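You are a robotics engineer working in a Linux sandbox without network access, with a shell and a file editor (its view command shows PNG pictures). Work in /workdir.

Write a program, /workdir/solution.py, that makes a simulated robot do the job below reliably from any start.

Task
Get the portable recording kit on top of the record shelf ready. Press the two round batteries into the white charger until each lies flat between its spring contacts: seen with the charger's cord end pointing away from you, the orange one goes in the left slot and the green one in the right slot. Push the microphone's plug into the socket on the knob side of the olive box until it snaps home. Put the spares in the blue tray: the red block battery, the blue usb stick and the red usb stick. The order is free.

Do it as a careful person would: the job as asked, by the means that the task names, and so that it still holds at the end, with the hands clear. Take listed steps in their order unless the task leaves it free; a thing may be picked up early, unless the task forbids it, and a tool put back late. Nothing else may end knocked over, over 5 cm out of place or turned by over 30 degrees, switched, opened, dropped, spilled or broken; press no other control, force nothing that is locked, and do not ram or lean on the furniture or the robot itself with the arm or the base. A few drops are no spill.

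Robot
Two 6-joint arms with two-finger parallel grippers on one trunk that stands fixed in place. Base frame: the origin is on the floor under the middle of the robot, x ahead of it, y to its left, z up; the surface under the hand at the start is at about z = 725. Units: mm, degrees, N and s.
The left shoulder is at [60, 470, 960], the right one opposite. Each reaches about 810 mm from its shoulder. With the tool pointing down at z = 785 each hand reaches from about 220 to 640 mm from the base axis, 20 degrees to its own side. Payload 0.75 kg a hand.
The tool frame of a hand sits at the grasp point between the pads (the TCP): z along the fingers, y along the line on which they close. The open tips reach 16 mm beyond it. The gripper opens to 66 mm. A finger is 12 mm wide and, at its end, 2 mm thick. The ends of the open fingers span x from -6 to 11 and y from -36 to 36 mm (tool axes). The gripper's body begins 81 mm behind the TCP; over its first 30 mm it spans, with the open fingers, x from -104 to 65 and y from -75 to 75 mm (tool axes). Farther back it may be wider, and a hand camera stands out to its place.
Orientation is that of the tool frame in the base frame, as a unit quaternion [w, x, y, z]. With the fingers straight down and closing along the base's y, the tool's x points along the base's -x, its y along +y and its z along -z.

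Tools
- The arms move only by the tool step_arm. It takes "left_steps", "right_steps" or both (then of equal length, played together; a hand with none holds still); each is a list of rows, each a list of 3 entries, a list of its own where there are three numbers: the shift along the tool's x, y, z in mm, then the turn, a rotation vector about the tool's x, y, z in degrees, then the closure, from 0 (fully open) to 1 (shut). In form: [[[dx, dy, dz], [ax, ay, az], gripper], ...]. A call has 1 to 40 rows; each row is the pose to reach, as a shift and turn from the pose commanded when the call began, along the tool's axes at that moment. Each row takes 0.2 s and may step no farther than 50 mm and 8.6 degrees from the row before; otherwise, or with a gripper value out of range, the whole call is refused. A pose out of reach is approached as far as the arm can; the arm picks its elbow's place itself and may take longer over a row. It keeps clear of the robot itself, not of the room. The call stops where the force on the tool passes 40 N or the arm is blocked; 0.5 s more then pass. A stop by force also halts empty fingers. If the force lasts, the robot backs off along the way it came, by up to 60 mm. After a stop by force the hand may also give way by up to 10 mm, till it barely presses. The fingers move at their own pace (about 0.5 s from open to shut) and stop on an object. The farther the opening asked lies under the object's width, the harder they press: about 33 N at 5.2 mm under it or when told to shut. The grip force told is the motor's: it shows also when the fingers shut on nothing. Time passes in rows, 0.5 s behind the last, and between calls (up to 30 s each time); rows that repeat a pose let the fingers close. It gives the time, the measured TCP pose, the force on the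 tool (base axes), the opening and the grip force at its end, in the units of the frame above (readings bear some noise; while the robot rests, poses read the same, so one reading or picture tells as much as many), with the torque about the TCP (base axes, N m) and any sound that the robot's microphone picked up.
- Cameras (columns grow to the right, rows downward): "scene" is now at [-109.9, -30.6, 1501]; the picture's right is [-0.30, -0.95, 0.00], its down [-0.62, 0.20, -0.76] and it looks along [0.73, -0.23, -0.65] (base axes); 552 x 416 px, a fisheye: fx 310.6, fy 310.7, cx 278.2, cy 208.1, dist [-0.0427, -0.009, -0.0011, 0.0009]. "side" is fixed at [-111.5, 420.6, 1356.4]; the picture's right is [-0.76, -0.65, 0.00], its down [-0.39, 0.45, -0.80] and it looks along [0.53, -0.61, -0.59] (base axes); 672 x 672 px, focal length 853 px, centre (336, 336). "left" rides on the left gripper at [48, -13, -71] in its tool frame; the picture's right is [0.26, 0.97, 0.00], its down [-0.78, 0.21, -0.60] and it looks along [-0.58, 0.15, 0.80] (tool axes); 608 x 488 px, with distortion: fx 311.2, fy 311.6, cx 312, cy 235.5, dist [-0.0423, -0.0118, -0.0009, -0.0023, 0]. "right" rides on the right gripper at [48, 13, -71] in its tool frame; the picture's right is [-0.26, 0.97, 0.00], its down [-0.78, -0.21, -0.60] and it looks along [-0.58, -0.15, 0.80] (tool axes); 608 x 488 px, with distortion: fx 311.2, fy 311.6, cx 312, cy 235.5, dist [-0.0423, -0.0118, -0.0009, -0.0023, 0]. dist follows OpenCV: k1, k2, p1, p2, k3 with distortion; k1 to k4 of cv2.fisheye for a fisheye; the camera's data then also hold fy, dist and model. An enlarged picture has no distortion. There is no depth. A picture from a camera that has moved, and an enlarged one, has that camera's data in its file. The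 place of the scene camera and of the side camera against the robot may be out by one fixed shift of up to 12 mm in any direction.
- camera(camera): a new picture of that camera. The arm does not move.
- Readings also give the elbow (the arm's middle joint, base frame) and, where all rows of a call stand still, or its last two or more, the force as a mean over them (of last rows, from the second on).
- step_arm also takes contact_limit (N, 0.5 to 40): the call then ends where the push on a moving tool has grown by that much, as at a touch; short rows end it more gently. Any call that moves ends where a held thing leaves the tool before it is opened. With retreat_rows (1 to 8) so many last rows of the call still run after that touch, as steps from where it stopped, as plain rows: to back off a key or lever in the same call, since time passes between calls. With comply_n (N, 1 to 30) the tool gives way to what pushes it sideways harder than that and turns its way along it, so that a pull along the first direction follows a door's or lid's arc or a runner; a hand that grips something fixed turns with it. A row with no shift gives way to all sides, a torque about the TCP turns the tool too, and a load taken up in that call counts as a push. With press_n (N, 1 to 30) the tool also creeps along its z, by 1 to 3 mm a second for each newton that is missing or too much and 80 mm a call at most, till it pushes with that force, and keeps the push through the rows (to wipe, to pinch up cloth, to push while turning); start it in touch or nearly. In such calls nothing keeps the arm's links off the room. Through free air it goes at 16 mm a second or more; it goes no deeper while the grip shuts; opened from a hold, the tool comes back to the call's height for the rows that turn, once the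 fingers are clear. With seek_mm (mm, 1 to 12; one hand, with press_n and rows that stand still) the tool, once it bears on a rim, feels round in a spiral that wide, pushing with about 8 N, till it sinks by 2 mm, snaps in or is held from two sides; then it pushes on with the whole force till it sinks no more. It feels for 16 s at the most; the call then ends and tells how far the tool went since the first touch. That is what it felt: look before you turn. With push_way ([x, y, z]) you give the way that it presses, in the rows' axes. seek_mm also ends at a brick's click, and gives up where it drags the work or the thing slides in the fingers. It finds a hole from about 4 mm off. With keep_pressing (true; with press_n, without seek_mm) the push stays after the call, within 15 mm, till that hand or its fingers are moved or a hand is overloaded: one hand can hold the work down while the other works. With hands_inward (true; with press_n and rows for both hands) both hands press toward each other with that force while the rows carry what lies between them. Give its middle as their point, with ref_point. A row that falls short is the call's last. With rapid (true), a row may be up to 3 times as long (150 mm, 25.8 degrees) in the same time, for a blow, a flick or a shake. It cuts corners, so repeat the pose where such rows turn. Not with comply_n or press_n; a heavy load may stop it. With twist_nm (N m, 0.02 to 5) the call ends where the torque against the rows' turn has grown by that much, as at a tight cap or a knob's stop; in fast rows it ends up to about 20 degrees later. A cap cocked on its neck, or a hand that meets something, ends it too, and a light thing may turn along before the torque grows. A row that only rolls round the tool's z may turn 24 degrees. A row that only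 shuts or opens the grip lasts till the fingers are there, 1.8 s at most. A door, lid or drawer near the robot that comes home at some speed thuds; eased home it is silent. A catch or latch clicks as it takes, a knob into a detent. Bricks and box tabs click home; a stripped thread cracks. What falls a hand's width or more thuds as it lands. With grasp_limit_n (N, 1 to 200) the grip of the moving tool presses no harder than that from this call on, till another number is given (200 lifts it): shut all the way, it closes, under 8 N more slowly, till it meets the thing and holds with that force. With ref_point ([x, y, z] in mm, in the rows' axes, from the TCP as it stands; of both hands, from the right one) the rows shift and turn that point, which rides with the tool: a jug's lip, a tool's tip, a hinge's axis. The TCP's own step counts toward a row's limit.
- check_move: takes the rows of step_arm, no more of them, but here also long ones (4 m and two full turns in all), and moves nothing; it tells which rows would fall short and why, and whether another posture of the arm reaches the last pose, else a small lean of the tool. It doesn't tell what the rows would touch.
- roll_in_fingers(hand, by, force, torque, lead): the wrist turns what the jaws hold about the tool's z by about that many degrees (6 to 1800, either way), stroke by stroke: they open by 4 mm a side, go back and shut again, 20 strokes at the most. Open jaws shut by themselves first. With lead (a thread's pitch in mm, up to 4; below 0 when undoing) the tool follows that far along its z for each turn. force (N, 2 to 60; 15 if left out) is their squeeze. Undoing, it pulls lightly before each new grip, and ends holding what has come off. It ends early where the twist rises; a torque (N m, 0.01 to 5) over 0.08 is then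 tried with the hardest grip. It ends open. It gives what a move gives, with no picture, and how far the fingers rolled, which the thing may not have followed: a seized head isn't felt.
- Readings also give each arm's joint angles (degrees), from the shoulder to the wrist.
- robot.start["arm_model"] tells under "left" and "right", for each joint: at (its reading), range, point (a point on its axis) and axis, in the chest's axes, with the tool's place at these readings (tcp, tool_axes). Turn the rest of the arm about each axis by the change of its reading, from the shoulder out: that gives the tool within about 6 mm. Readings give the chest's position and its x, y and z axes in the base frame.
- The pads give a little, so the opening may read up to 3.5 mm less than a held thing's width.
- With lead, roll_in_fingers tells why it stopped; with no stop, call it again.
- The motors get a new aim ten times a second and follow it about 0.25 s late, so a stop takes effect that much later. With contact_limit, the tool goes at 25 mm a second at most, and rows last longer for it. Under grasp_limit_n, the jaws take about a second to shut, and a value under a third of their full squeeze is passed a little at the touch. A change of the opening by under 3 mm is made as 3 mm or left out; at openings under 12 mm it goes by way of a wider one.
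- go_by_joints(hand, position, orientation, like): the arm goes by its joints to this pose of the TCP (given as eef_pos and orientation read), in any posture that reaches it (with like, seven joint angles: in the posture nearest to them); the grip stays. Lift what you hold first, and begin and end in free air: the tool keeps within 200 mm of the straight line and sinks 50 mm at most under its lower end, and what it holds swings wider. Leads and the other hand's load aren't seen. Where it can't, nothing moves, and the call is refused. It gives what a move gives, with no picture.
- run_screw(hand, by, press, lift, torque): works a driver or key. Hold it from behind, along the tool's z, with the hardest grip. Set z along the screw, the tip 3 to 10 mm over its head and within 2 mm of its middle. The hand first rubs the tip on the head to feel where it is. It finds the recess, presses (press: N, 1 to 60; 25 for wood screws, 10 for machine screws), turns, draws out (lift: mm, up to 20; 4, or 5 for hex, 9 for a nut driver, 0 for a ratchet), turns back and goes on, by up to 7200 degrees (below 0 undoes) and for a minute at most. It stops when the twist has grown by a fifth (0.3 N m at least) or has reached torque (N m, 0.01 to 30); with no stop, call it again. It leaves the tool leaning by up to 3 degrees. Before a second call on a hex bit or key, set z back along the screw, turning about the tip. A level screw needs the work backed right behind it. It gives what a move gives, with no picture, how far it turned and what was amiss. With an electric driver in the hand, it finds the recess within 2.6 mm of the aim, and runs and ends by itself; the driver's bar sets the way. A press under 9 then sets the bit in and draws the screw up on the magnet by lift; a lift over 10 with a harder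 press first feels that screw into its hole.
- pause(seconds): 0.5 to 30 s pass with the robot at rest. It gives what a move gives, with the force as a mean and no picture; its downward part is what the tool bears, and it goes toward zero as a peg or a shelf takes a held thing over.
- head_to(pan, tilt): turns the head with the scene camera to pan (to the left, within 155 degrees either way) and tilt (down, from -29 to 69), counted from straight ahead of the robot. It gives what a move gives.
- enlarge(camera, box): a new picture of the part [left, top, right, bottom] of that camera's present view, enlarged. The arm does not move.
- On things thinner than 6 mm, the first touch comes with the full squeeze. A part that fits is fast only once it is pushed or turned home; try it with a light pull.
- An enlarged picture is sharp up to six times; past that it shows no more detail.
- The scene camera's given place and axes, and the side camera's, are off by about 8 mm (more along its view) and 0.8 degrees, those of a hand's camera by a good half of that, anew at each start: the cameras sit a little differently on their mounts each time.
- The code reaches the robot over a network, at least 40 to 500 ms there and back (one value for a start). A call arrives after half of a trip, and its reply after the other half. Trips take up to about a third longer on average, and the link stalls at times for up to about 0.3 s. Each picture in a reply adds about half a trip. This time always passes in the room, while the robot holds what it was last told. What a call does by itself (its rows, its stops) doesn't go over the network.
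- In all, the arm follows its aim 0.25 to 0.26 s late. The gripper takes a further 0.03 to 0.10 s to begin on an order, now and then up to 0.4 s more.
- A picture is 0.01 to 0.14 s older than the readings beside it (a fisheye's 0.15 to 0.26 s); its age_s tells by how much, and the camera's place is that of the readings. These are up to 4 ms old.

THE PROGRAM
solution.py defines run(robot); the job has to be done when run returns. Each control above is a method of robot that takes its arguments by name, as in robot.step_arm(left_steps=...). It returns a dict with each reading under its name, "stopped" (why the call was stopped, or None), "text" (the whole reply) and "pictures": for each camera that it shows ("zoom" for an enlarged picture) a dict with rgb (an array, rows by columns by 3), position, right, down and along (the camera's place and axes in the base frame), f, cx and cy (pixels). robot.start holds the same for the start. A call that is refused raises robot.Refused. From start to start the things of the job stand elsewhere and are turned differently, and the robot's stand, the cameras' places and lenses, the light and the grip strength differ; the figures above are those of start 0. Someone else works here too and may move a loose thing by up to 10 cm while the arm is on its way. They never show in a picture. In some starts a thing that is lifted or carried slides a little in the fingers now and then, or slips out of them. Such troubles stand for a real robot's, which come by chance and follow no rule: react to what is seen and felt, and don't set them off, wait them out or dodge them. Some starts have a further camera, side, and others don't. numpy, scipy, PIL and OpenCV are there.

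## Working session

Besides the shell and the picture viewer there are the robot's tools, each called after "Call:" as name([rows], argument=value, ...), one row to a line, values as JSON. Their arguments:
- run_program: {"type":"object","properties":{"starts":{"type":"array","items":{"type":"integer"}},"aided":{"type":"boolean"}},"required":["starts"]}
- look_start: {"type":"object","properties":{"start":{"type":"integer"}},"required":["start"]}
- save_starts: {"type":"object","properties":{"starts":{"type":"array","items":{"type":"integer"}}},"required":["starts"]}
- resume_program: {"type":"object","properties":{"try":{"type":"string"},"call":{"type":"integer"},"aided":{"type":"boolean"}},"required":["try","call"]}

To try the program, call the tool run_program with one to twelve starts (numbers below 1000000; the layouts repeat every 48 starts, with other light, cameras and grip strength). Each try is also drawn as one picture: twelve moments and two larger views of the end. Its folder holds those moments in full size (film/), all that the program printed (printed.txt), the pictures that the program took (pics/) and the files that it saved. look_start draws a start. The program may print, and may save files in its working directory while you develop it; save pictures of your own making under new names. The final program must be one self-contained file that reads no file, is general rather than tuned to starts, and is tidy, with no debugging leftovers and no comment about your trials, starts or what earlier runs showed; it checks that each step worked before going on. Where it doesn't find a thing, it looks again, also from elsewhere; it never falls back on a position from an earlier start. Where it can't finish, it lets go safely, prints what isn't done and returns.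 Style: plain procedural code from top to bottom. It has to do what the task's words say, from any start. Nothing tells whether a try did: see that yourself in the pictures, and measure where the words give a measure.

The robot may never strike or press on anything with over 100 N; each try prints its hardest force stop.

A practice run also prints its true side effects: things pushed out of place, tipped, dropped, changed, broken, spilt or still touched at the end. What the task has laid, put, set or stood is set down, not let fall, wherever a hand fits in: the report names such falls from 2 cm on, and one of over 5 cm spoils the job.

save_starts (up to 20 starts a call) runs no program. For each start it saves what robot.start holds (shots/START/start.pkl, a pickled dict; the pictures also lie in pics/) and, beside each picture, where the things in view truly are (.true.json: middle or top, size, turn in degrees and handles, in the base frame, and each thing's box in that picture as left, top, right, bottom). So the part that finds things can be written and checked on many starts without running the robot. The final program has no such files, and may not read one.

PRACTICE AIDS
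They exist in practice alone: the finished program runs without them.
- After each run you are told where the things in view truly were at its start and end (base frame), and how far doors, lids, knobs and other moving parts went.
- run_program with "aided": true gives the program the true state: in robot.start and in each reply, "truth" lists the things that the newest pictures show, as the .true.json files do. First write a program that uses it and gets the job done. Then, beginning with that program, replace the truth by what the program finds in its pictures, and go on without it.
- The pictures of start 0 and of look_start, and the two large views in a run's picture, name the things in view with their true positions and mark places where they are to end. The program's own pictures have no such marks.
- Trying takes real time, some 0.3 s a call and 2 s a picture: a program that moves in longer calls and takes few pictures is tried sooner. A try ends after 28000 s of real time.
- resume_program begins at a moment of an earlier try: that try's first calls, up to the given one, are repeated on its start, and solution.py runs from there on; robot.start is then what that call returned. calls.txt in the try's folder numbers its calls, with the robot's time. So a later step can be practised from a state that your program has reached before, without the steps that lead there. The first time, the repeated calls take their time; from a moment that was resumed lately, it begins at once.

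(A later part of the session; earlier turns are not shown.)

Call:
run_program(starts=[17,18,20,21,22,23,27,28,31,32], aided=true)

```text
start 17: the program ran to its end; ended at 552 s after 264 calls; force stops 1, the hardest at 40 N; side effects: none; picture: runs/047_start17/film.png
truly, at the start (base frame, mm): rechargeable battery middle [301.0, -79.0, 732.0], turned 8.0 degrees; first charger slot top [449.0, -57.0, 743.0], turned 90.0 degrees; rechargeable battery middle [301.0, -139.0, 732.0], turned -134.0 degrees; second charger slot top [411.0, -57.0, 743.0], turned 90.0 degrees; usb stick middle [351.0, 140.0, 729.0], turned 90.0 degrees; blue battery tray middle [476.0, 104.0, 732.0], turned -79.0 degrees; usb stick middle [571.0, 70.0, 729.0], turned 90.0 degrees; block battery middle [325.0, 217.0, 749.0], turned 20.0 degrees; microphone plug middle [358.0, -200.0, 731.0], turned 90.0 degrees; interface input socket middle [457.0, -164.0, 748.0], turned -90.0 degrees; interface gain knob middle [449.0, -200.0, 748.0], turned to 135.0 degrees (shut 0.0, open 270.0); interface volume knob middle [449.0, -280.0, 753.0], turned to 135.0 degrees (shut 0.0, open 270.0); microphone cord middle [419.0, -322.0, 742.0]; olive audio interface middle [520.0, -230.0, 751.0], turned -90.0 degrees; battery charger middle [430.0, -50.0, 739.0], turned -180.0 degrees; charger mains cord middle [542.0, -115.0, 729.0]
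truly, at the end (base frame, mm): rechargeable battery middle [446.0, -61.0, 750.0], turned -89.0 degrees; first charger slot top [445.0, -61.0, 743.0], turned 91.0 degrees; rechargeable battery middle [407.0, -63.0, 750.0], turned 90.0 degrees; second charger slot top [407.0, -62.0, 743.0], turned 91.0 degrees; usb stick middle [486.0, 65.0, 733.0], turned 100.0 degrees; blue battery tray middle [480.0, 101.0, 732.0], turned -79.0 degrees; usb stick middle [473.0, 135.0, 733.0], turned 101.0 degrees; block battery middle [472.0, 106.0, 753.0], turned -169.0 degrees; microphone plug middle [437.0, -162.0, 748.0], turned -87.0 degrees; interface input socket middle [457.0, -161.0, 748.0], turned -87.0 degrees; microphone cord middle [402.0, -328.0, 740.0]; headphones middle [450.0, 410.0, 762.0], turned 90.0 degrees; interface volume knob middle [455.0, -277.0, 752.0], turned to 135.0 degrees (shut 0.0, open 270.0); interface gain knob middle [450.0, -198.0, 748.0], turned to 135.0 degrees (shut 0.0, open 270.0); microphone middle [521.0, -465.0, 744.0], turned 87.0 degrees; olive audio interface middle [523.0, -223.0, 751.0], turned -87.0 degrees
truly, parts that move: interface gain knob turns from 0 (shut) to 270 (open) degrees: 135 at the start, 135 to 135 on the way, 135 at the end; interface volume knob turns from 0 (shut) to 270 (open) degrees: 135 at the start, 135 to 135 on the way, 135 at the end
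264 The recording kit is ready.

start 18: the program ran to its end; ended at 649 s after 292 calls; force stops 1, the hardest at 40 N; side effects: none; picture: runs/047_start18/film.png
truly, at the start (base frame, mm): rechargeable battery middle [342.0, -93.0, 732.0], turned 179.0 degrees; first charger slot top [449.0, -57.0, 743.0], turned 90.0 degrees; rechargeable battery middle [269.0, -21.0, 732.0], turned -37.0 degrees; second charger slot top [411.0, -57.0, 743.0], turned 90.0 degrees; usb stick middle [351.0, 140.0, 729.0], turned 90.0 degrees; blue battery tray middle [466.0, 168.0, 732.0], turned 40.0 degrees; usb stick middle [571.0, 70.0, 729.0], turned 90.0 degrees; block battery middle [312.0, 176.0, 749.0], turned -36.0 degrees; microphone plug middle [358.0, -200.0, 731.0], turned 90.0 degrees; interface input socket middle [457.0, -164.0, 748.0], turned -90.0 degrees; battery charger middle [430.0, -50.0, 739.0], turned 180.0 degrees; interface gain knob middle [449.0, -200.0, 748.0], turned to 135.0 degrees (shut 0.0, open 270.0); interface volume knob middle [449.0, -280.0, 753.0], turned to 135.0 degrees (shut 0.0, open 270.0); olive audio interface middle [520.0, -230.0, 751.0], turned -90.0 degrees; microphone cord middle [419.0, -322.0, 742.0]; charger mains cord middle [542.0, -115.0, 729.0]
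truly, at the end (base frame, mm): rechargeable battery middle [447.0, -61.0, 750.0], turned -89.0 degrees; first charger slot top [448.0, -61.0, 743.0], turned 91.0 degrees; rechargeable battery middle [410.0, -63.0, 750.0], turned 90.0 degrees; second charger slot top [410.0, -62.0, 743.0], turned 91.0 degrees; usb stick middle [498.0, 186.0, 733.0], turned -140.0 degrees; blue battery tray middle [470.0, 166.0, 732.0], turned 40.0 degrees; usb stick middle [441.0, 141.0, 733.0], turned 25.0 degrees; block battery middle [474.0, 152.0, 753.0], turned -80.0 degrees; microphone plug middle [437.0, -165.0, 748.0], turned -87.0 degrees; interface input socket middle [457.0, -164.0, 748.0], turned -87.0 degrees; microphone cord middle [402.0, -329.0, 740.0]; headphones middle [450.0, 410.0, 762.0], turned 90.0 degrees; interface volume knob middle [455.0, -280.0, 752.0], turned to 135.0 degrees (shut 0.0, open 270.0); interface gain knob middle [451.0, -200.0, 748.0], turned to 135.0 degrees (shut 0.0, open 270.0); microphone middle [521.0, -465.0, 744.0], turned 87.0 degrees; olive audio interface middle [524.0, -226.0, 751.0], turned -87.0 degrees
truly, parts that move: interface gain knob turns from 0 (shut) to 270 (open) degrees: 135 at the start, 135 to 135 on the way, 135 at the end; interface volume knob turns from 0 (shut) to 270 (open) degrees: 135 at the start, 135 to 135 on the way, 135 at the end
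292 The recording kit is ready.

start 20: the program ran to its end; ended at 938 s after 440 calls; force stops 1, the hardest at 40 N; side effects: cell on the floor; picture: runs/047_start20/film.png
truly, at the start (base frame, mm): rechargeable battery middle [282.0, -110.0, 732.0], turned -132.0 degrees; first charger slot top [449.0, -57.0, 743.0], turned 90.0 degrees; rechargeable battery middle [349.0, 7.0, 732.0], turned 117.0 degrees; second charger slot top [411.0, -57.0, 743.0], turned 90.0 degrees; usb stick middle [351.0, 140.0, 729.0], turned 90.0 degrees; blue battery tray middle [490.0, 164.0, 732.0], turned 146.0 degrees; usb stick middle [571.0, 70.0, 729.0], turned 90.0 degrees; block battery middle [412.0, 56.0, 749.0], turned 158.0 degrees; microphone plug middle [358.0, -200.0, 731.0], turned 90.0 degrees; interface input socket middle [457.0, -164.0, 748.0], turned -90.0 degrees; interface gain knob middle [449.0, -200.0, 748.0], turned to 135.0 degrees (shut 0.0, open 270.0); battery charger middle [430.0, -50.0, 739.0], turned 180.0 degrees; interface volume knob middle [449.0, -280.0, 753.0], turned to 135.0 degrees (shut 0.0, open 270.0); olive audio interface middle [520.0, -230.0, 751.0], turned -90.0 degrees; charger mains cord middle [542.0, -115.0, 729.0]; microphone cord middle [419.0, -322.0, 742.0]
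truly, at the end (base frame, mm): rechargeable battery middle [447.0, -58.0, 750.0], turned 90.0 degrees; first charger slot top [449.0, -58.0, 743.0], turned 90.0 degrees; rechargeable battery middle [234.0, 177.0, 7.0], turned 87.0 degrees; second charger slot top [411.0, -57.0, 743.0], turned 90.0 degrees; usb stick middle [523.0, 139.0, 733.0], turned 145.0 degrees; blue battery tray middle [494.0, 161.0, 732.0], turned 146.0 degrees; usb stick middle [464.0, 181.0, 733.0], turned -35.0 degrees; block battery middle [502.0, 169.0, 753.0], turned -169.0 degrees; microphone plug middle [440.0, -161.0, 748.0], turned -88.0 degrees; interface input socket middle [460.0, -160.0, 748.0], turned -88.0 degrees; microphone cord middle [402.0, -328.0, 740.0]; headphones middle [450.0, 410.0, 762.0], turned 90.0 degrees; interface volume knob middle [457.0, -276.0, 752.0], turned to 135.0 degrees (shut 0.0, open 270.0); interface gain knob middle [453.0, -196.0, 748.0], turned to 135.0 degrees (shut 0.0, open 270.0); microphone middle [521.0, -465.0, 744.0], turned 87.0 degrees; olive audio interface middle [526.0, -223.0, 751.0], turned -88.0 degrees
truly, parts that move: interface gain knob turns from 0 (shut) to 270 (open) degrees: 135 at the start, 135 to 135 on the way, 135 at the end; interface volume knob turns from 0 (shut) to 270 (open) degrees: 135 at the start, 135 to 135 on the way, 135 at the end
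97 the orange battery has been moved
137 the arm was stopped: stopped in row 26 (right hand): the held thing left the tool; the commanded pose is now the measured one
162 the green battery was not found
185 the green battery was not found
208 the green battery was not found
231 the green battery was not found
254 the green battery was not found
277 the green battery was not found
300 the green battery was not found
440 Not done: the green battery is not in the charger

start 21: the program ran to its end; ended at 571 s after 263 calls; force stops 1, the hardest at 40 N; side effects: none; picture: runs/047_start21/film.png
truly, at the start (base frame, mm): rechargeable battery middle [284.0, -106.0, 732.0], turned -50.0 degrees; first charger slot top [449.0, -107.0, 743.0], turned 90.0 degrees; rechargeable battery middle [283.0, 93.0, 732.0], turned -122.0 degrees; second charger slot top [411.0, -107.0, 743.0], turned 90.0 degrees; usb stick middle [351.0, 90.0, 729.0], turned 90.0 degrees; blue battery tray middle [483.0, 66.0, 732.0], turned -79.0 degrees; usb stick middle [571.0, 20.0, 729.0], turned 90.0 degrees; block battery middle [301.0, 18.0, 749.0], turned 158.0 degrees; microphone plug middle [358.0, -250.0, 731.0], turned 90.0 degrees; interface input socket middle [457.0, -214.0, 748.0], turned -90.0 degrees; battery charger middle [430.0, -100.0, 739.0], turned 180.0 degrees; interface gain knob middle [449.0, -250.0, 748.0], turned to 135.0 degrees (shut 0.0, open 270.0); interface volume knob middle [449.0, -330.0, 753.0], turned to 135.0 degrees (shut 0.0, open 270.0); olive audio interface middle [520.0, -280.0, 751.0], turned -90.0 degrees; charger mains cord middle [542.0, -165.0, 729.0]; microphone cord middle [419.0, -372.0, 742.0]
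truly, at the end (base frame, mm): rechargeable battery middle [450.0, -113.0, 750.0], turned 90.0 degrees; first charger slot top [449.0, -113.0, 743.0], turned 90.0 degrees; rechargeable battery middle [413.0, -113.0, 750.0], turned 90.0 degrees; second charger slot top [411.0, -113.0, 743.0], turned 90.0 degrees; usb stick middle [484.0, 45.0, 733.0], turned -169.0 degrees; blue battery tray middle [486.0, 63.0, 732.0], turned -79.0 degrees; usb stick middle [476.0, 99.0, 733.0], turned 103.0 degrees; block battery middle [509.0, 74.0, 753.0], turned -80.0 degrees; microphone plug middle [436.0, -214.0, 748.0], turned -86.0 degrees; interface input socket middle [456.0, -213.0, 748.0], turned -86.0 degrees; microphone cord middle [401.0, -379.0, 740.0]; interface volume knob middle [455.0, -329.0, 752.0], turned to 135.0 degrees (shut 0.0, open 270.0); headphones middle [450.0, 360.0, 762.0], turned 90.0 degrees; interface gain knob middle [450.0, -249.0, 748.0], turned to 135.0 degrees (shut 0.0, open 270.0); olive audio interface middle [523.0, -275.0, 751.0], turned -86.0 degrees; microphone middle [521.0, -515.0, 744.0], turned 87.0 degrees
truly, parts that move: interface gain knob turns from 0 (shut) to 270 (open) degrees: 135 at the start, 135 to 135 on the way, 135 at the end; interface volume knob turns from 0 (shut) to 270 (open) degrees: 135 at the start, 135 to 135 on the way, 135 at the end
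263 The recording kit is ready.

start 22: the program ran to its end; ended at 805 s after 412 calls; force stops 4, the hardest at 40 N; side effects: none; picture: runs/047_start22/film.png
truly, at the start (base frame, mm): rechargeable battery middle [294.0, 51.0, 732.0], turned 162.0 degrees; first charger slot top [449.0, -57.0, 743.0], turned 90.0 degrees; rechargeable battery middle [286.0, -18.0, 732.0], turned 138.0 degrees; second charger slot top [411.0, -57.0, 743.0], turned 90.0 degrees; usb stick middle [351.0, 140.0, 729.0], turned 90.0 degrees; blue battery tray middle [523.0, 181.0, 732.0], turned -177.0 degrees; usb stick middle [571.0, 70.0, 729.0], turned 90.0 degrees; block battery middle [342.0, -26.0, 749.0], turned 117.0 degrees; microphone plug middle [358.0, -200.0, 731.0], turned 90.0 degrees; interface input socket middle [457.0, -164.0, 748.0], turned -90.0 degrees; interface gain knob middle [449.0, -200.0, 748.0], turned to 135.0 degrees (shut 0.0, open 270.0); interface volume knob middle [449.0, -280.0, 753.0], turned to 135.0 degrees (shut 0.0, open 270.0); microphone cord middle [419.0, -322.0, 742.0]; olive audio interface middle [520.0, -230.0, 751.0], turned -90.0 degrees; battery charger middle [430.0, -50.0, 739.0], turned -180.0 degrees; charger mains cord middle [542.0, -115.0, 729.0]
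truly, at the end (base frame, mm): rechargeable battery middle [450.0, -59.0, 750.0], turned 90.0 degrees; first charger slot top [450.0, -58.0, 743.0], turned 90.0 degrees; rechargeable battery middle [413.0, -59.0, 750.0], turned 90.0 degrees; second charger slot top [412.0, -59.0, 743.0], turned 90.0 degrees; usb stick middle [550.0, 180.0, 733.0], turned 3.0 degrees; blue battery tray middle [524.0, 180.0, 732.0], turned -177.0 degrees; usb stick middle [491.0, 180.0, 733.0], turned 4.0 degrees; block battery middle [522.0, 167.0, 753.0], turned -87.0 degrees; microphone plug middle [440.0, -160.0, 748.0], turned -87.0 degrees; interface input socket middle [460.0, -159.0, 748.0], turned -87.0 degrees; microphone cord middle [417.0, -308.0, 743.0]; headphones middle [450.0, 410.0, 762.0], turned 90.0 degrees; interface volume knob middle [456.0, -275.0, 752.0], turned to 135.0 degrees (shut 0.0, open 270.0); interface gain knob middle [453.0, -195.0, 748.0], turned to 135.0 degrees (shut 0.0, open 270.0); microphone middle [521.0, -465.0, 744.0], turned 87.0 degrees; olive audio interface middle [525.0, -222.0, 751.0], turned -87.0 degrees
truly, parts that move: interface gain knob turns from 0 (shut) to 270 (open) degrees: 135 at the start, 135 to 135 on the way, 135 at the end; interface volume knob turns from 0 (shut) to 270 (open) degrees: 135 at the start, 135 to 135 on the way, 135 at the end
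330 the plug didn't snap home
412 The recording kit is ready.

start 23: the program ran to its end; ended at 615 s after 288 calls; force stops 1, the hardest at 40 N; side effects: none; picture: runs/047_start23/film.png
truly, at the start (base frame, mm): rechargeable battery middle [417.0, -157.0, 732.0], turned 5.0 degrees; first charger slot top [449.0, -57.0, 743.0], turned 90.0 degrees; rechargeable battery middle [327.0, -133.0, 732.0], turned 49.0 degrees; second charger slot top [411.0, -57.0, 743.0], turned 90.0 degrees; usb stick middle [351.0, 140.0, 729.0], turned 90.0 degrees; blue battery tray middle [524.0, 175.0, 732.0], turned -68.0 degrees; usb stick middle [571.0, 70.0, 729.0], turned 90.0 degrees; block battery middle [355.0, 186.0, 749.0], turned 61.0 degrees; microphone plug middle [358.0, -200.0, 731.0], turned 90.0 degrees; interface input socket middle [457.0, -164.0, 748.0], turned -90.0 degrees; interface gain knob middle [449.0, -200.0, 748.0], turned to 135.0 degrees (shut 0.0, open 270.0); interface volume knob middle [449.0, -280.0, 753.0], turned to 135.0 degrees (shut 0.0, open 270.0); olive audio interface middle [520.0, -230.0, 751.0], turned -90.0 degrees; battery charger middle [430.0, -50.0, 739.0], turned -180.0 degrees; microphone cord middle [419.0, -322.0, 742.0]; charger mains cord middle [542.0, -115.0, 729.0]
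truly, at the end (base frame, mm): rechargeable battery middle [449.0, -58.0, 750.0], turned -90.0 degrees; first charger slot top [449.0, -59.0, 743.0], turned 89.0 degrees; rechargeable battery middle [413.0, -58.0, 750.0], turned -91.0 degrees; second charger slot top [411.0, -58.0, 743.0], turned 89.0 degrees; usb stick middle [512.0, 206.0, 733.0], turned -68.0 degrees; blue battery tray middle [526.0, 175.0, 732.0], turned -68.0 degrees; usb stick middle [540.0, 138.0, 733.0], turned 112.0 degrees; block battery middle [537.0, 179.0, 753.0], turned -129.0 degrees; microphone plug middle [437.0, -161.0, 748.0], turned -88.0 degrees; interface input socket middle [457.0, -161.0, 748.0], turned -88.0 degrees; microphone cord middle [402.0, -328.0, 740.0]; headphones middle [450.0, 410.0, 762.0], turned 90.0 degrees; interface volume knob middle [453.0, -277.0, 752.0], turned to 135.0 degrees (shut 0.0, open 270.0); interface gain knob middle [450.0, -197.0, 748.0], turned to 135.0 degrees (shut 0.0, open 270.0); microphone middle [521.0, -465.0, 744.0], turned 87.0 degrees; olive audio interface middle [522.0, -224.0, 751.0], turned -88.0 degrees
truly, parts that move: interface gain knob turns from 0 (shut) to 270 (open) degrees: 135 at the start, 135 to 135 on the way, 135 at the end; interface volume knob turns from 0 (shut) to 270 (open) degrees: 135 at the start, 135 to 135 on the way, 135 at the end
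112 the green battery is not where it was
288 The recording kit is ready.

start 27: the program ran to its end; ended at 768 s after 318 calls; force stops 3, the hardest at 45 N; side effects: headphones was pushed out of place; picture: runs/047_start27/film.png
truly, at the start (base frame, mm): rechargeable battery middle [293.0, 32.0, 732.0], turned -131.0 degrees; first charger slot top [449.0, -57.0, 743.0], turned 90.0 degrees; rechargeable battery middle [274.0, -85.0, 732.0], turned 91.0 degrees; second charger slot top [411.0, -57.0, 743.0], turned 90.0 degrees; usb stick middle [351.0, 140.0, 729.0], turned 90.0 degrees; blue battery tray middle [527.0, 187.0, 732.0], turned -173.0 degrees; usb stick middle [571.0, 70.0, 729.0], turned 90.0 degrees; block battery middle [279.0, 152.0, 749.0], turned 101.0 degrees; microphone plug middle [358.0, -200.0, 731.0], turned 90.0 degrees; interface input socket middle [457.0, -164.0, 748.0], turned -90.0 degrees; interface gain knob middle [449.0, -200.0, 748.0], turned to 135.0 degrees (shut 0.0, open 270.0); headphones middle [450.0, 410.0, 762.0], turned 90.0 degrees; battery charger middle [430.0, -50.0, 739.0], turned 180.0 degrees; interface volume knob middle [449.0, -280.0, 753.0], turned to 135.0 degrees (shut 0.0, open 270.0); olive audio interface middle [520.0, -230.0, 751.0], turned -90.0 degrees; microphone cord middle [419.0, -322.0, 742.0]
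truly, at the end (base frame, mm): rechargeable battery middle [449.0, -61.0, 750.0], turned 90.0 degrees; first charger slot top [448.0, -60.0, 743.0], turned 89.0 degrees; rechargeable battery middle [411.0, -60.0, 750.0], turned -90.0 degrees; second charger slot top [411.0, -59.0, 743.0], turned 89.0 degrees; usb stick middle [575.0, 250.0, 733.0], turned -83.0 degrees; blue battery tray middle [554.0, 259.0, 732.0], turned -173.0 degrees; usb stick middle [520.0, 254.0, 733.0], turned 7.0 degrees; block battery middle [554.0, 277.0, 753.0], turned -158.0 degrees; microphone plug middle [437.0, -163.0, 748.0], turned -87.0 degrees; interface input socket middle [457.0, -162.0, 748.0], turned -87.0 degrees; headphones middle [388.0, 410.0, 762.0], turned 85.0 degrees; microphone cord middle [402.0, -328.0, 740.0]; interface volume knob middle [454.0, -278.0, 752.0], turned to 135.0 degrees (shut 0.0, open 270.0); interface gain knob middle [450.0, -198.0, 748.0], turned to 135.0 degrees (shut 0.0, open 270.0); microphone middle [521.0, -465.0, 744.0], turned 87.0 degrees; olive audio interface middle [523.0, -224.0, 751.0], turned -87.0 degrees
truly, parts that move: interface gain knob turns from 0 (shut) to 270 (open) degrees: 135 at the start, 135 to 135 on the way, 135 at the end; interface volume knob turns from 0 (shut) to 270 (open) degrees: 135 at the start, 135 to 135 on the way, 135 at the end
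79 the arm was stopped: stopped in row 3 (left hand): the force on the tool passed its limit at 43 N (the readings are from after the stop); the commanded pose is now the measured one
88 the arm was stopped: stopped in row 3 (left hand): the force on the tool passed its limit at 45 N (the readings are from after the stop); the commanded pose is now the measured one
106 the red usb stick has been moved
318 The recording kit is ready.

start 28: the program ran to its end; ended at 567 s after 257 calls; force stops 1, the hardest at 40 N; side effects: none; picture: runs/047_start28/film.png
truly, at the start (base frame, mm): rechargeable battery middle [267.0, 15.0, 732.0], turned -114.0 degrees; first charger slot top [449.0, -107.0, 743.0], turned 90.0 degrees; rechargeable battery middle [355.0, -61.0, 732.0], turned -108.0 degrees; second charger slot top [411.0, -107.0, 743.0], turned 90.0 degrees; usb stick middle [351.0, 90.0, 729.0], turned 90.0 degrees; blue battery tray middle [498.0, 119.0, 732.0], turned 177.0 degrees; usb stick middle [571.0, 20.0, 729.0], turned 90.0 degrees; block battery middle [323.0, 143.0, 749.0], turned -158.0 degrees; microphone plug middle [358.0, -250.0, 731.0], turned 90.0 degrees; interface input socket middle [457.0, -214.0, 748.0], turned -90.0 degrees; interface gain knob middle [449.0, -250.0, 748.0], turned to 135.0 degrees (shut 0.0, open 270.0); interface volume knob middle [449.0, -330.0, 753.0], turned to 135.0 degrees (shut 0.0, open 270.0); olive audio interface middle [520.0, -280.0, 751.0], turned -90.0 degrees; microphone cord middle [419.0, -372.0, 742.0]; charger mains cord middle [542.0, -165.0, 729.0]; battery charger middle [430.0, -100.0, 739.0], turned 180.0 degrees
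truly, at the end (base frame, mm): rechargeable battery middle [448.0, -112.0, 750.0], turned 91.0 degrees; first charger slot top [449.0, -112.0, 743.0], turned 90.0 degrees; rechargeable battery middle [412.0, -112.0, 750.0], turned 89.0 degrees; second charger slot top [411.0, -112.0, 743.0], turned 90.0 degrees; usb stick middle [464.0, 118.0, 733.0], turned 176.0 degrees; blue battery tray middle [499.0, 118.0, 732.0], turned 177.0 degrees; usb stick middle [529.0, 116.0, 733.0], turned -2.0 degrees; block battery middle [499.0, 131.0, 753.0], turned 71.0 degrees; microphone plug middle [438.0, -212.0, 748.0], turned -86.0 degrees; interface input socket middle [458.0, -211.0, 748.0], turned -86.0 degrees; microphone cord middle [402.0, -378.0, 740.0]; headphones middle [450.0, 360.0, 762.0], turned 90.0 degrees; interface volume knob middle [458.0, -327.0, 752.0], turned to 135.0 degrees (shut 0.0, open 270.0); interface gain knob middle [452.0, -247.0, 748.0], turned to 135.0 degrees (shut 0.0, open 270.0); olive audio interface middle [525.0, -272.0, 751.0], turned -86.0 degrees; microphone middle [521.0, -515.0, 744.0], turned 87.0 degrees
truly, parts that move: interface gain knob turns from 0 (shut) to 270 (open) degrees: 135 at the start, 135 to 135 on the way, 135 at the end; interface volume knob turns from 0 (shut) to 270 (open) degrees: 135 at the start, 135 to 135 on the way, 135 at the end
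257 The recording kit is ready.

start 31: the program ran to its end; ended at 551 s after 263 calls; force stops 1, the hardest at 40 N; side effects: none; picture: runs/047_start31/film.png
truly, at the start (base frame, mm): rechargeable battery middle [371.0, 54.0, 732.0], turned -86.0 degrees; first charger slot top [449.0, -57.0, 743.0], turned 90.0 degrees; rechargeable battery middle [269.0, -29.0, 732.0], turned -168.0 degrees; second charger slot top [411.0, -57.0, 743.0], turned 90.0 degrees; usb stick middle [351.0, 140.0, 729.0], turned 90.0 degrees; blue battery tray middle [520.0, 171.0, 732.0], turned 163.0 degrees; usb stick middle [571.0, 70.0, 729.0], turned 90.0 degrees; block battery middle [307.0, 49.0, 749.0], turned 117.0 degrees; microphone plug middle [358.0, -200.0, 731.0], turned 90.0 degrees; interface input socket middle [457.0, -164.0, 748.0], turned -90.0 degrees; interface gain knob middle [449.0, -200.0, 748.0], turned to 135.0 degrees (shut 0.0, open 270.0); battery charger middle [430.0, -50.0, 739.0], turned 180.0 degrees; interface volume knob middle [449.0, -280.0, 753.0], turned to 135.0 degrees (shut 0.0, open 270.0); olive audio interface middle [520.0, -230.0, 751.0], turned -90.0 degrees; microphone cord middle [419.0, -322.0, 742.0]; charger mains cord middle [542.0, -115.0, 729.0]
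truly, at the end (base frame, mm): rechargeable battery middle [445.0, -60.0, 750.0], turned 89.0 degrees; first charger slot top [446.0, -60.0, 743.0], turned 89.0 degrees; rechargeable battery middle [410.0, -59.0, 750.0], turned -91.0 degrees; second charger slot top [409.0, -59.0, 743.0], turned 89.0 degrees; usb stick middle [543.0, 163.0, 733.0], turned -17.0 degrees; blue battery tray middle [520.0, 171.0, 732.0], turned 163.0 degrees; usb stick middle [485.0, 180.0, 733.0], turned 164.0 degrees; block battery middle [519.0, 183.0, 753.0], turned -108.0 degrees; microphone plug middle [438.0, -162.0, 748.0], turned -87.0 degrees; interface input socket middle [458.0, -161.0, 748.0], turned -87.0 degrees; microphone cord middle [401.0, -329.0, 740.0]; headphones middle [450.0, 410.0, 762.0], turned 90.0 degrees; interface volume knob middle [455.0, -277.0, 752.0], turned to 135.0 degrees (shut 0.0, open 270.0); interface gain knob middle [452.0, -197.0, 748.0], turned to 135.0 degrees (shut 0.0, open 270.0); microphone middle [521.0, -465.0, 744.0], turned 87.0 degrees; olive audio interface middle [524.0, -224.0, 751.0], turned -87.0 degrees
truly, parts that move: interface gain knob turns from 0 (shut) to 270 (open) degrees: 135 at the start, 135 to 135 on the way, 135 at the end; interface volume knob turns from 0 (shut) to 270 (open) degrees: 135 at the start, 135 to 135 on the way, 135 at the end
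263 The recording kit is ready.

start 32: the program ran to its end; ended at 564 s after 272 calls; force stops 1, the hardest at 40 N; side effects: none; picture: runs/047_start32/film.png
truly, at the start (base frame, mm): rechargeable battery middle [287.0, -191.0, 732.0], turned -164.0 degrees; first charger slot top [449.0, -107.0, 743.0], turned 90.0 degrees; rechargeable battery middle [270.0, 6.0, 732.0], turned 61.0 degrees; second charger slot top [411.0, -107.0, 743.0], turned 90.0 degrees; usb stick middle [351.0, 90.0, 729.0], turned 90.0 degrees; blue battery tray middle [491.0, 157.0, 732.0], turned 66.0 degrees; usb stick middle [571.0, 20.0, 729.0], turned 90.0 degrees; block battery middle [321.0, -84.0, 749.0], turned -79.0 degrees; microphone plug middle [358.0, -250.0, 731.0], turned 90.0 degrees; interface input socket middle [457.0, -214.0, 748.0], turned -90.0 degrees; interface gain knob middle [449.0, -250.0, 748.0], turned to 135.0 degrees (shut 0.0, open 270.0); interface volume knob middle [449.0, -330.0, 753.0], turned to 135.0 degrees (shut 0.0, open 270.0); olive audio interface middle [520.0, -280.0, 751.0], turned -90.0 degrees; battery charger middle [430.0, -100.0, 739.0], turned 180.0 degrees; microphone cord middle [419.0, -372.0, 742.0]; charger mains cord middle [542.0, -165.0, 729.0]
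truly, at the end (base frame, mm): rechargeable battery middle [449.0, -111.0, 750.0], turned 90.0 degrees; first charger slot top [448.0, -111.0, 743.0], turned 90.0 degrees; rechargeable battery middle [412.0, -111.0, 750.0], turned -90.0 degrees; second charger slot top [411.0, -111.0, 743.0], turned 90.0 degrees; usb stick middle [476.0, 125.0, 733.0], turned -113.0 degrees; blue battery tray middle [491.0, 157.0, 732.0], turned 66.0 degrees; usb stick middle [505.0, 191.0, 733.0], turned 83.0 degrees; block battery middle [501.0, 145.0, 753.0], turned -23.0 degrees; microphone plug middle [434.0, -214.0, 748.0], turned -86.0 degrees; interface input socket middle [453.0, -213.0, 748.0], turned -86.0 degrees; microphone cord middle [401.0, -379.0, 740.0]; interface volume knob middle [453.0, -329.0, 752.0], turned to 135.0 degrees (shut 0.0, open 270.0); headphones middle [450.0, 360.0, 762.0], turned 90.0 degrees; interface gain knob middle [447.0, -249.0, 748.0], turned to 135.0 degrees (shut 0.0, open 270.0); olive audio interface middle [521.0, -275.0, 751.0], turned -86.0 degrees; microphone middle [521.0, -515.0, 744.0], turned 87.0 degrees
truly, parts that move: interface gain knob turns from 0 (shut) to 270 (open) degrees: 135 at the start, 135 to 135 on the way, 135 at the end; interface volume knob turns from 0 (shut) to 270 (open) degrees: 135 at the start, 135 to 135 on the way, 135 at the end
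106 the green battery has been moved
272 The recording kit is ready.
```

```bash
cd /workdir && rm -rf runs/046_start{17,18,20,21,22,23,27,28} && python3 dev/summ.py 046 && python3 dev/summ.py 047
```

```text
046_start19 | costs l15 r16 r16 r19 l6 l0 r3 r3 | load 0.77/2.2/9 0.52/1.1/2 0.40/0.8/3 0.65/0.9/2 0.81/0.4/0 0.55/1.0/2 | pushes 1 | min see [(0.59, 'charger'), (0.6, 'plug')] | false ['77 see orange battery', '77 see orange battery', '87 see orange battery'] | slot 0.87 0.89 0.69 0.92 | sits 0.53
046_start24 | costs l46 r26 r16 l6 l0 r3 r3 | load 0.59/1.3/3 0.64/0.3/1 0.57/0.5/2 0.54/0.6/1 0.66/1.4/3 0.79/1.1/1 0.49/1.9/1 | pushes 1 | min see [(0.52, 'plug'), (0.53, 'box')] | false ['62 see tray'] | slot 0.84 0.89 0.80 0.87 | sits 0.59
046_start29 | costs l16 l21 l18 l33 l1 r1 r1 | load 0.76/2.5/8 0.54/0.5/1 0.54/0.8/1 0.82/3.5/9 0.81/1.5/4 0.51/1.1/2 | pushes 1 | min see [(0.48, 'plug'), (0.5, 'plug')] | false [] | slot 0.52 0.87 0.66 0.90 | sits 0.50
046_start30 | costs l17 r16 r16 l6 l0 r4 r4 | load 0.78/2.7/7 0.57/0.8/2 0.46/0.6/1 0.67/0.8/5 0.90/2.4/5 0.48/0.8/4 | pushes 1 | min see [(0.51, 'plug'), (0.59, 'plug')] | false [] | slot 0.82 0.91 0.70 0.95 | sits 0.49
047_start17 | costs l16 r16 r16 l6 l0 r3 r3 | load 0.77/3.3/8 0.49/0.6/3 0.35/1.6/2 0.68/0.8/4 0.83/1.1/1 0.41/0.3/1 | pushes 1 | min see [(0.4, 'tray'), (0.51, 'plug')] | false [] | slot 0.69 0.82 0.69 0.94 | sits 0.61
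047_start18 | costs l25 r16 r16 r18 l7 l0 r2 r2 | load 0.77/3.6/9 0.58/0.5/2 0.62/0.2/2 0.43/0.2/1 0.68/0.6/7 0.66/2.0/6 0.66/0.3/0 0.40/0.6/1 | pushes 1 | min see [(0.48, 'tray'), (0.51, 'plug')] | false ['195 see tray'] | slot 0.74 0.85 0.82 0.86 0.71 0.94 | sits 0.46
047_start20 | costs l18 r16 r23 r16 l6 l0 r4 r4 | load 0.70/0.2/1 0.77/1.9/6 0.56/0.3/1 0.76/0.9/5 0.76/0.3/1 0.91/1.3/2 0.56/0.5/2 | pushes 1 | min see [(0.47, 'plug'), (0.55, 'box')] | false ['49 see box', '75 see tray', '97 see orange battery', '148 see green battery', '148 see green battery', '148 see green battery', '162 see green battery', '162 see green battery', '171 see green battery', '171 see green battery', '171 see green battery', '185 see green battery', '185 see green battery', '194 see green battery', '194 see green battery', '194 see green battery', '208 see green battery', '208 see green battery', '217 see green battery', '217 see green battery', '217 see green battery', '231 see green battery', '231 see green battery', '240 see green battery', '240 see green battery', '240 see green battery', '254 see green battery', '254 see green battery', '263 see green battery', '263 see green battery', '263 see green battery', '277 see green battery', '277 see green battery', '286 see green battery', '286 see green battery', '286 see green battery', '300 see green battery', '300 see green battery', '318 see tray'] | slot 0.89 0.86 | sits 0.50 | # 137 step_arm stopped in row 26 (right hand): the held thing left the tool; the commanded None [381. -33. 791.] [6. 7. 1.] [51. 48.  0. 66.  8. 64. 4 | # 138 step_arm None thud [382. -32. 792.] [ 2.  2. -7.] [51. 48.  0. 66.  8. 64. 43.] 3
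047_start21 | costs l40 r16 r16 l11 l3 r4 r4 | load 0.74/2.4/7 0.47/0.7/2 0.36/1.6/1 0.86/0.5/3 0.81/1.1/4 0.43/1.5/1 | pushes 1 | min see [(0.48, 'plug'), (0.49, 'plug')] | false [] | slot 0.65 0.84 0.73 0.93 | sits 0.50
047_start22 | costs l18 r16 r16 l7 l0 r2 r2 r5 | load 0.76/1.7/8 0.41/0.3/1 0.44/0.6/1 0.63/1.1/1 0.88/2.2/4 0.33/0.6/1 0.33/0.0/0 0.33/0.0/0 0.33/0.0/0 0.33/0.0/0 0.48/2.5/12 | pushes 5 | min see [(0.37, 'plug'), (0.4, 'tray')] | false ['355 see plug'] | slot 0.87 0.89 0.83 0.94 | sits 0.60 | # 250 step_arm stopped in row 3 (right hand): the force on the tool passed its limit at 40 None [ 503. -163.  766.] [-6. -2.  3.] [ 38.  46.   0.  78. | # 302 step_arm stopped in row 4 (right hand): the force on the tool passed its limit at 40 None [ 516. -168.  768.] [ 8.  6. -0.] [ 37.  45.   0.  79. | # 328 step_arm stopped in row 5 (right hand): the force on the tool passed its limit at 40 None [ 517. -171.  769.] [6. 6. 2.] [ 37.  45.   0.  80. -1
047_start23 | costs l20 r18 r16 r16 l36 l0 r3 r3 | load 0.71/0.5/8 0.48/0.2/3 0.40/1.6/0 0.87/0.4/2 0.84/1.0/3 0.43/1.7/1 | pushes 1 | min see [(0.52, 'plug'), (0.52, 'plug')] | false ['112 see green battery', '112 see green battery', '122 see green battery'] | slot 0.81 0.89 0.69 0.93 | sits 0.57
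047_start27 | costs l20 l6 l6 r16 r16 l16 l1 r4 r4 | load 0.76/2.3/8 0.76/0.0/0 0.76/0.0/0 0.76/0.0/0 0.72/0.7/2 0.72/0.4/3 0.39/1.8/1 0.57/0.4/0 0.63/0.6/1 0.84/0.6/2 0.49/1.2/2 | pushes 1 | min see [(0.45, 'plug'), (0.45, 'red usb stick')] | false ['62 see tray', '66 see tray', '68 see tray', '106 see red usb stick', '117 see tray'] | slot 0.87 0.93 0.87 0.84 | sits 0.64 | # 79 step_arm stopped in row 3 (left hand): the force on the tool passed its limit at 43  None [532. 254. 767.] [ 0. -1.  1.] [  11.   44.    0.   94. | # 88 step_arm stopped in row 3 (left hand): the force on the tool passed its limit at 45  None [444. 265. 759.] [-4.  0.  3.] [  11.   36.    0.  113.
047_start28 | costs l38 r16 r16 l6 l0 r4 r4 | load 0.79/2.4/8 0.36/0.8/2 0.33/0.4/2 0.69/0.8/2 0.82/1.7/2 0.53/2.1/2 | pushes 1 | min see [(0.38, 'tray'), (0.53, 'box')] | false [] | slot 0.83 0.88 0.76 0.94 | sits 0.54
047_start31 | costs l15 r23 r16 l8 l0 r3 r3 | load 0.77/1.3/2 0.41/0.7/1 0.64/0.4/1 0.61/1.6/3 0.85/2.5/2 0.44/0.9/2 | pushes 1 | min see [(0.47, 'plug'), (0.49, 'green battery')] | false [] | slot 0.80 0.86 0.84 0.91 | sits 0.49
047_start32 | costs l44 r17 r16 r16 l6 l1 r4 r4 | load 0.64/1.4/3 0.50/0.3/2 0.48/0.2/2 0.82/1.0/3 0.74/0.7/0 0.54/0.8/3 | pushes 1 | min see [(0.48, 'plug'), (0.52, 'box')] | false ['106 see green battery'] | slot 0.70 0.89 0.69 0.90 | sits 0.42
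```

```bash
cd /workdir && sed -n '/^9[0-9] t\|^1[0-3][0-9] t/,/^14[0-9] /p' runs/047_start20/log.txt | head -24 | cut -c1-220; sed -n 128,140p runs/047_start20/calls.txt | cut -c1-200; echo; echo == 27; sed -n '13,36p' runs/047_start27/log.txt | cut -c1-220; echo == 22; sed -n '/BRING plug/,$p' runs/047_start22/log.txt | grep -v "shift" | head -42| cut -c1-220; echo == 18;  grep -n "slot\|BRING.*battery" runs/047_start18/log.txt | cut -c1-200
```

```text
92 t 213.9 BRING orange battery r c16 y48 l8 g28 
   97 see orange battery False 0.83 0.10 [ 281.79 -112.42  731.55] [-26.21  61.58  -0.45  25.03]
   97 see orange battery True 0.79 0.22 [ 308.59 -177.06  731.55] [ 0.59 -3.06 -0.45  0.49]
97 !! the orange battery has been moved
97 t 227.2 BRING orange battery r c23 y23 l8 g22 
   100 see orange battery True 0.77 0.22 [ 309.16 -175.7   731.55] [ 1.16 -1.7  -0.45  0.04]
   106 seat_battery
   108 load 0.56 [ 4.99  0.27 12.88] moved [-0.15  0.27  0.11] [ 0.   -1.33 -0.  ] err [-0.44 -1.84 -0.56  0.55] gap 12.9 tilt 96.8 
   108 see charger True 0.62 0.19 [429.18 -52.4  739.05] [-0.82 -2.4   0.05 -0.18]
   126 see charger True 0.73 0.12 [429.69 -52.59 739.05] [-0.31 -2.59  0.05 -0.22]
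   126 slot 0.89 [ 0.11 -1.01 -0.01] 0.0 True [([447.0, -58.0, 750.0], 97), ([349.0, 7.0, 732.0], 0)]
126 t 276.5 BRING green battery r c16 y117 l8 g28 
   129 see green battery True 0.85 0.21 [348.24   4.43 731.55] [-0.76 -2.57 -0.45 -0.09]
   136 seat_battery
   # 137 step_arm stopped in row 26 (right hand): the held thing left the tool; the commanded None [381. -33. 791.] [6. 7. 1.] [51. 48.  0. 66.  8. 64. 43.] 40
137 !! the arm was stopped: stopped in row 26 (right hand): the held thing left the tool; the commanded pose is now the measured one
   # 138 step_arm None thud [382. -32. 792.] [ 2.  2. -7.] [51. 48.  0. 66.  8. 64. 43.] 3
   144 see charger True 0.74 0.10 [430.41 -53.43 739.05] [ 0.41 -3.43  0.05 -0.58]
   148 see green battery False 0.85 0.21 [375.41 -31.38 731.55] [-71.59  26.62 -18.45 -84.48]
   148 see green battery False 0.85 0.21 [375.41 -31.38 731.55] [-71.59  26.62 -18.45 -84.48]
   148 see green battery False 0.85 0.21 [375.41 -31.38 731.55] [-71.59  26.62 -18.45 -84.48]
   162 see green battery False 0.85 0.21 [375.41 -31.38 731.55] [-71.59  26.62 -18.45 -84.48]
   162 see green battery False 0.85 0.21 [375.41 -31.38 731.55] [-71.59  26.62 -18.45 -84.48]
162 !! the green battery was not found
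128 283.1 s step_arm
129 283.2 s camera
130 285.5 s step_arm
131 286.8 s step_arm
132 288.0 s step_arm
133 289.2 s step_arm
134 290.4 s step_arm
135 291.7 s step_arm
136 293.7 s step_arm
137 299.8 s step_arm
138 301.1 s step_arm
139 301.9 s go_by_joints
140 305.8 s step_arm

== 27
49 t 107.8 BRING red usb stick l c20 y0 l30 g32 
   52 see red usb stick True 0.80 0.44 [573.37  70.47 729.11] [ 2.37  0.47  0.11 -0.58]
   62 load 0.76 [ 2.55  0.11 14.53] moved [-2.23  0.11 -0.35] [0.03 8.41 0.07] err [ 4.15 -1.3   1.43 -0.15] gap 16.8 tilt 98.4 
   62 see tray False 0.97 0.17 [530.15 187.34 732.11] [-22.85 -71.66   0.11  -0.02]
   66 see tray False 0.97 0.17 [530.15 187.34 732.11] [-22.85 -71.66   0.11  -0.02]
   66 see tray True 0.81 0.31 [558.11 259.83 732.11] [ 5.11  0.83  0.11 -0.16]
   68 load 0.76 [ 2.55  0.11 14.53] moved [0. 0. 0.] [0. 0. 0.] err [ 4.35 -1.18  1.59 -0.54] gap 16.8 tilt 90.2 
   68 see tray False 0.81 0.31 [558.11 259.83 732.11] [ 5.11  0.83  0.11 -0.16]
   72 see tray True 0.65 0.51 [557.73 259.84 732.11] [ 4.73  0.84  0.11 -0.19]
   75 load 0.76 [ 2.55  0.11 14.53] moved [0. 0. 0.] [0. 0. 0.] err [ 4.02 -2.16  2.45 -0.66] gap 16.8 tilt 90.5 
   # 79 step_arm stopped in row 3 (left hand): the force on the tool passed its limit at 43  None [532. 254. 767.] [ 0. -1.  1.] [  11.   44.    0.   94.   65.   44. -119.] 3
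79 !! the arm was stopped: stopped in row 3 (left hand): the force on the tool passed its limit at 43 N (the readings are from after the stop); the commanded pose is now the measured one
   84 load 0.76 [ 2.55  0.11 14.53] moved [0. 0. 0.] [0. 0. 0.] err [ 4.3  -2.15  1.77 -0.34] gap 16.8 tilt 90.1 
   # 88 step_arm stopped in row 3 (left hand): the force on the tool passed its limit at 45  None [444. 265. 759.] [-4.  0.  3.] [  11.   36.    0.  113.   71.   43. -134.] 3
88 !! the arm was stopped: stopped in row 3 (left hand): the force on the tool passed its limit at 45 N (the readings are from after the stop); the commanded pose is now the measured one
   99 see tray True 0.84 0.25 [558.32 259.58 732.11] [ 5.32  0.58  0.11 -0.16]
   103 see red usb stick True 0.45 0.19 [448.85 259.08 748.51] [-0.15  1.08 19.51 -0.71]
103 t 264.3 BRING red usb stick l c6 y-91 l8 g32 
   106 see red usb stick False 0.45 0.19 [448.85 259.08 748.51] [-0.15  1.08 19.51 -0.71]
   106 see red usb stick True 0.81 0.29 [453.05 259.32 729.11] [ 4.05  1.32  0.11 -0.64]
106 !! the red usb stick has been moved
106 t 274.0 BRING red usb stick l c6 y-91 l8 g32 
   108 see red usb stick True 0.83 0.28 [453.17 258.86 729.11] [ 4.17  0.86  0.11 -0.73]
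   117 load 0.72 [ 5.31 -0.14 13.9 ] moved [ 0.5  -0.14  0.48] [ 0.02  1.83 -0.18] err [ 3.99 -1.25  1.75  0.06] gap 16.8 tilt 91.6 
== 22
187 t 375.8 BRING plug r c2 y1 l15 g26 
   192 see box True 0.83 0.15 [ 521.87 -227.56  749.55] [ 1.87  2.44 -1.45 -0.02]
   213 see box True 0.62 0.17 [ 586.15 -225.42  749.55] [ 0.15  2.58 -1.45 -0.19]
213 t 433.3 BRING plug r c2 y1 l15 g26 
   216 see plug True 0.52 0.38 [ 363.85 -197.83  729.55] [   5.85    1.17   -1.45 -179.96]
   223 plug_in
   230 load 0.33 [ 1.67 -0.08 14.24] moved [ 0.41 -0.08 -0.46] [ 0.03 -1.18  0.13] err [  4.73   2.72  -0.86 179.99] gap 10.7 tilt 90.9 [90]
   230 socket [ 521.58 -162.02  746.05] [([521.0, -164.0, 747.0], -88.0, 90)]
   249 push [ 519.92 -161.92  745.38] [([497.0, -165.0, 748.0], 92.0, 93), ([523.0, -161.0, 747.0], -90.0, 90)]
   # 250 step_arm stopped in row 3 (right hand): the force on the tool passed its limit at 40 None [ 503. -163.  766.] [-6. -2.  3.] [ 38.  46.   0.  78. -12.  48.  40.] 5
   251 pushed [ 521.92 -160.89  748.83] [([496.0, -164.0, 753.0], 93.0, 111), ([523.0, -161.0, 747.0], -90.0, 90)]
   260 load 0.33 [ 1.67 -0.08 14.24] moved [0. 0. 0.] [0. 0. 0.] err [  8.59   2.78  -0.97 177.89] gap 10.7 tilt 89.9 [109]
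   260 socket [ 523.71 -159.07  746.05] [([523.0, -161.0, 747.0], -90.0, 90)]
   279 push [ 522.58 -159.96  744.96] [([497.0, -163.0, 748.0], 94.0, 109), ([522.0, -161.0, 747.0], -90.0, 90)]
   281 pushed [ 535.89 -159.07  754.08] [([505.0, -162.0, 760.0], 100.0, 147), ([523.0, -161.0, 747.0], -90.0, 90)]
   289 load 0.33 [ 1.67 -0.08 14.24] moved [0. 0. 0.] [0. 0. 0.] err [ 13.73   3.13  -4.04 169.82] gap 10.7 tilt 89.8 [147]
   289 socket [ 523.45 -159.04  746.05] [([523.0, -161.0, 747.0], -90.0, 90)]
   301 push [ 522.83 -158.67  747.67] [([492.0, -162.0, 754.0], 101.0, 147), ([523.0, -161.0, 747.0], -90.0, 90)]
   # 302 step_arm stopped in row 4 (right hand): the force on the tool passed its limit at 40 None [ 516. -168.  768.] [ 8.  6. -0.] [ 37.  45.   0.  79. -14.  45.  42.] 5
   303 pushed [ 536.45 -166.42  753.41] [([506.0, -169.0, 759.0], 100.0, 146), ([522.0, -161.0, 747.0], -90.0, 90)]
   312 load 0.33 [ 1.67 -0.08 14.24] moved [0. 0. 0.] [0. 0. 0.] err [ 13.96   3.86  -3.71 170.54] gap 10.7 tilt 90.0 [147]
   312 socket [ 518.4  -159.93  746.05] [([522.0, -161.0, 747.0], -90.0, 90)]
   327 push [ 518.29 -161.37  745.35] [([488.0, -164.0, 752.0], 101.0, 147), ([522.0, -161.0, 747.0], -90.0, 90)]
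   # 328 step_arm stopped in row 5 (right hand): the force on the tool passed its limit at 40 None [ 517. -171.  769.] [6. 6. 2.] [ 37.  45.   0.  80. -14.  44.  43.] 5
   329 pushed [ 537.41 -169.07  755.22] [([507.0, -171.0, 761.0], 99.0, 146), ([522.0, -160.0, 748.0], -90.0, 90)]
330 !! the plug didn't snap home
   336 load 0.33 [ 1.67 -0.08 14.24] moved [0. 0. 0.] [0. 0. 0.] err [ 12.74   1.71  -5.54 171.1 ] gap 10.7 tilt 90.1 [144]
   346 see plug True 0.37 0.41 [ 338.59 -146.87  729.55] [ 13.59   4.13  -4.45 176.  ]
   351 see box True 0.62 0.17 [ 585.83 -223.75  749.55] [ 0.83  3.25 -1.45 -0.29]
   355 see plug False 0.37 0.41 [ 338.59 -146.87  729.55] [ 13.59   4.13  -4.45 176.  ]
   355 see plug True 0.57 0.18 [ 327.49 -147.12  729.55] [ 2.49  3.88 -4.45 -1.74]
355 t 685.0 BRING plug r c5 y-160 l15 g26 
   358 see plug True 0.44 0.32 [ 327.15 -147.27  729.55] [ 2.15  3.73 -4.45 -0.36]
   366 plug_in
   374 load 0.48 [ 1.81 -0.19 14.26] moved [ 1.87 -0.19 -1.69] [ -0.05 -12.38   0.39] err [ 3.63  3.03 -0.9   1.2 ] gap 10.7 tilt 102.5 [100]
   374 socket [ 523.32 -157.96  746.05] [([522.0, -160.0, 747.0], -90.0, 90)]
   388 push [ 521.28 -157.69  745.08] [([501.0, -160.0, 749.0], -89.0, 86), ([523.0, -160.0, 747.0], -90.0, 90)]
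   # 389 step_arm stopped in row 3 (right hand): the force on the tool passed its limit at 40 snap [ 505. -160.  760.] [ 9.  7. -0.] [36. 52.  0. 66. -4. 62. 34.] 5
   390 pushed [ 522.32 -157.82  745.39] [([503.0, -160.0, 749.0], -90.0, 88), ([522.0, -160.0, 749.0], -90.0, 89)]
   400 see box True 0.61 0.16 [ 525.88 -220.37  749.55] [ 0.88  1.63 -1.45 -0.48]
   400 plug sits 0.60 [ 2.97  4.22 -1.93 -0.46] True
   404 see charger True 0.88 0.09 [432.85 -49.38 738.05] [ 1.85  1.62 -0.95  0.42]
== 18
19:69 t 168.1 BRING orange battery r c16 y179 l8 g28 
25:   100 slot 0.74 [ 0.42  1.   -0.  ] 0.0 True [([447.0, -58.0, 750.0], 0), ([269.0, -21.0, 732.0], 0)]
26:100 t 236.8 BRING green battery r c16 y-36 l8 g28 
32:   128 slot 0.85 [0.56 0.22 3.12] -0.046 False [([447.0, -59.0, 750.0], 0), ([409.0, -60.0, 750.0], 0)]
33:128 t 290.2 BRING green battery r c18 y91 l15 g28 
34:   131 slot 0.82 [0.1  0.08 0.  ] 0.0 True [([447.0, -59.0, 750.0], 0), ([409.0, -60.0, 750.0], 0)]
39:   161 slot 0.86 [ 0.16 -0.97  2.77] 0.016 True [([447.0, -61.0, 750.0], 30), ([410.0, -63.0, 750.0], 6)]
46:185 t 405.5 BRING block battery l c0 y-129 l8 g40 
70:   284 slot 0.71 [-0.31 -0.9  -0.01] 0.0 True [([447.0, -61.0, 750.0], 30), ([410.0, -63.0, 750.0], 6)]
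71:   284 slot 0.94 [ 0.19 -1.01  0.01] -0.0 True [([447.0, -61.0, 750.0], 30), ([410.0, -63.0, 750.0], 6)]
```

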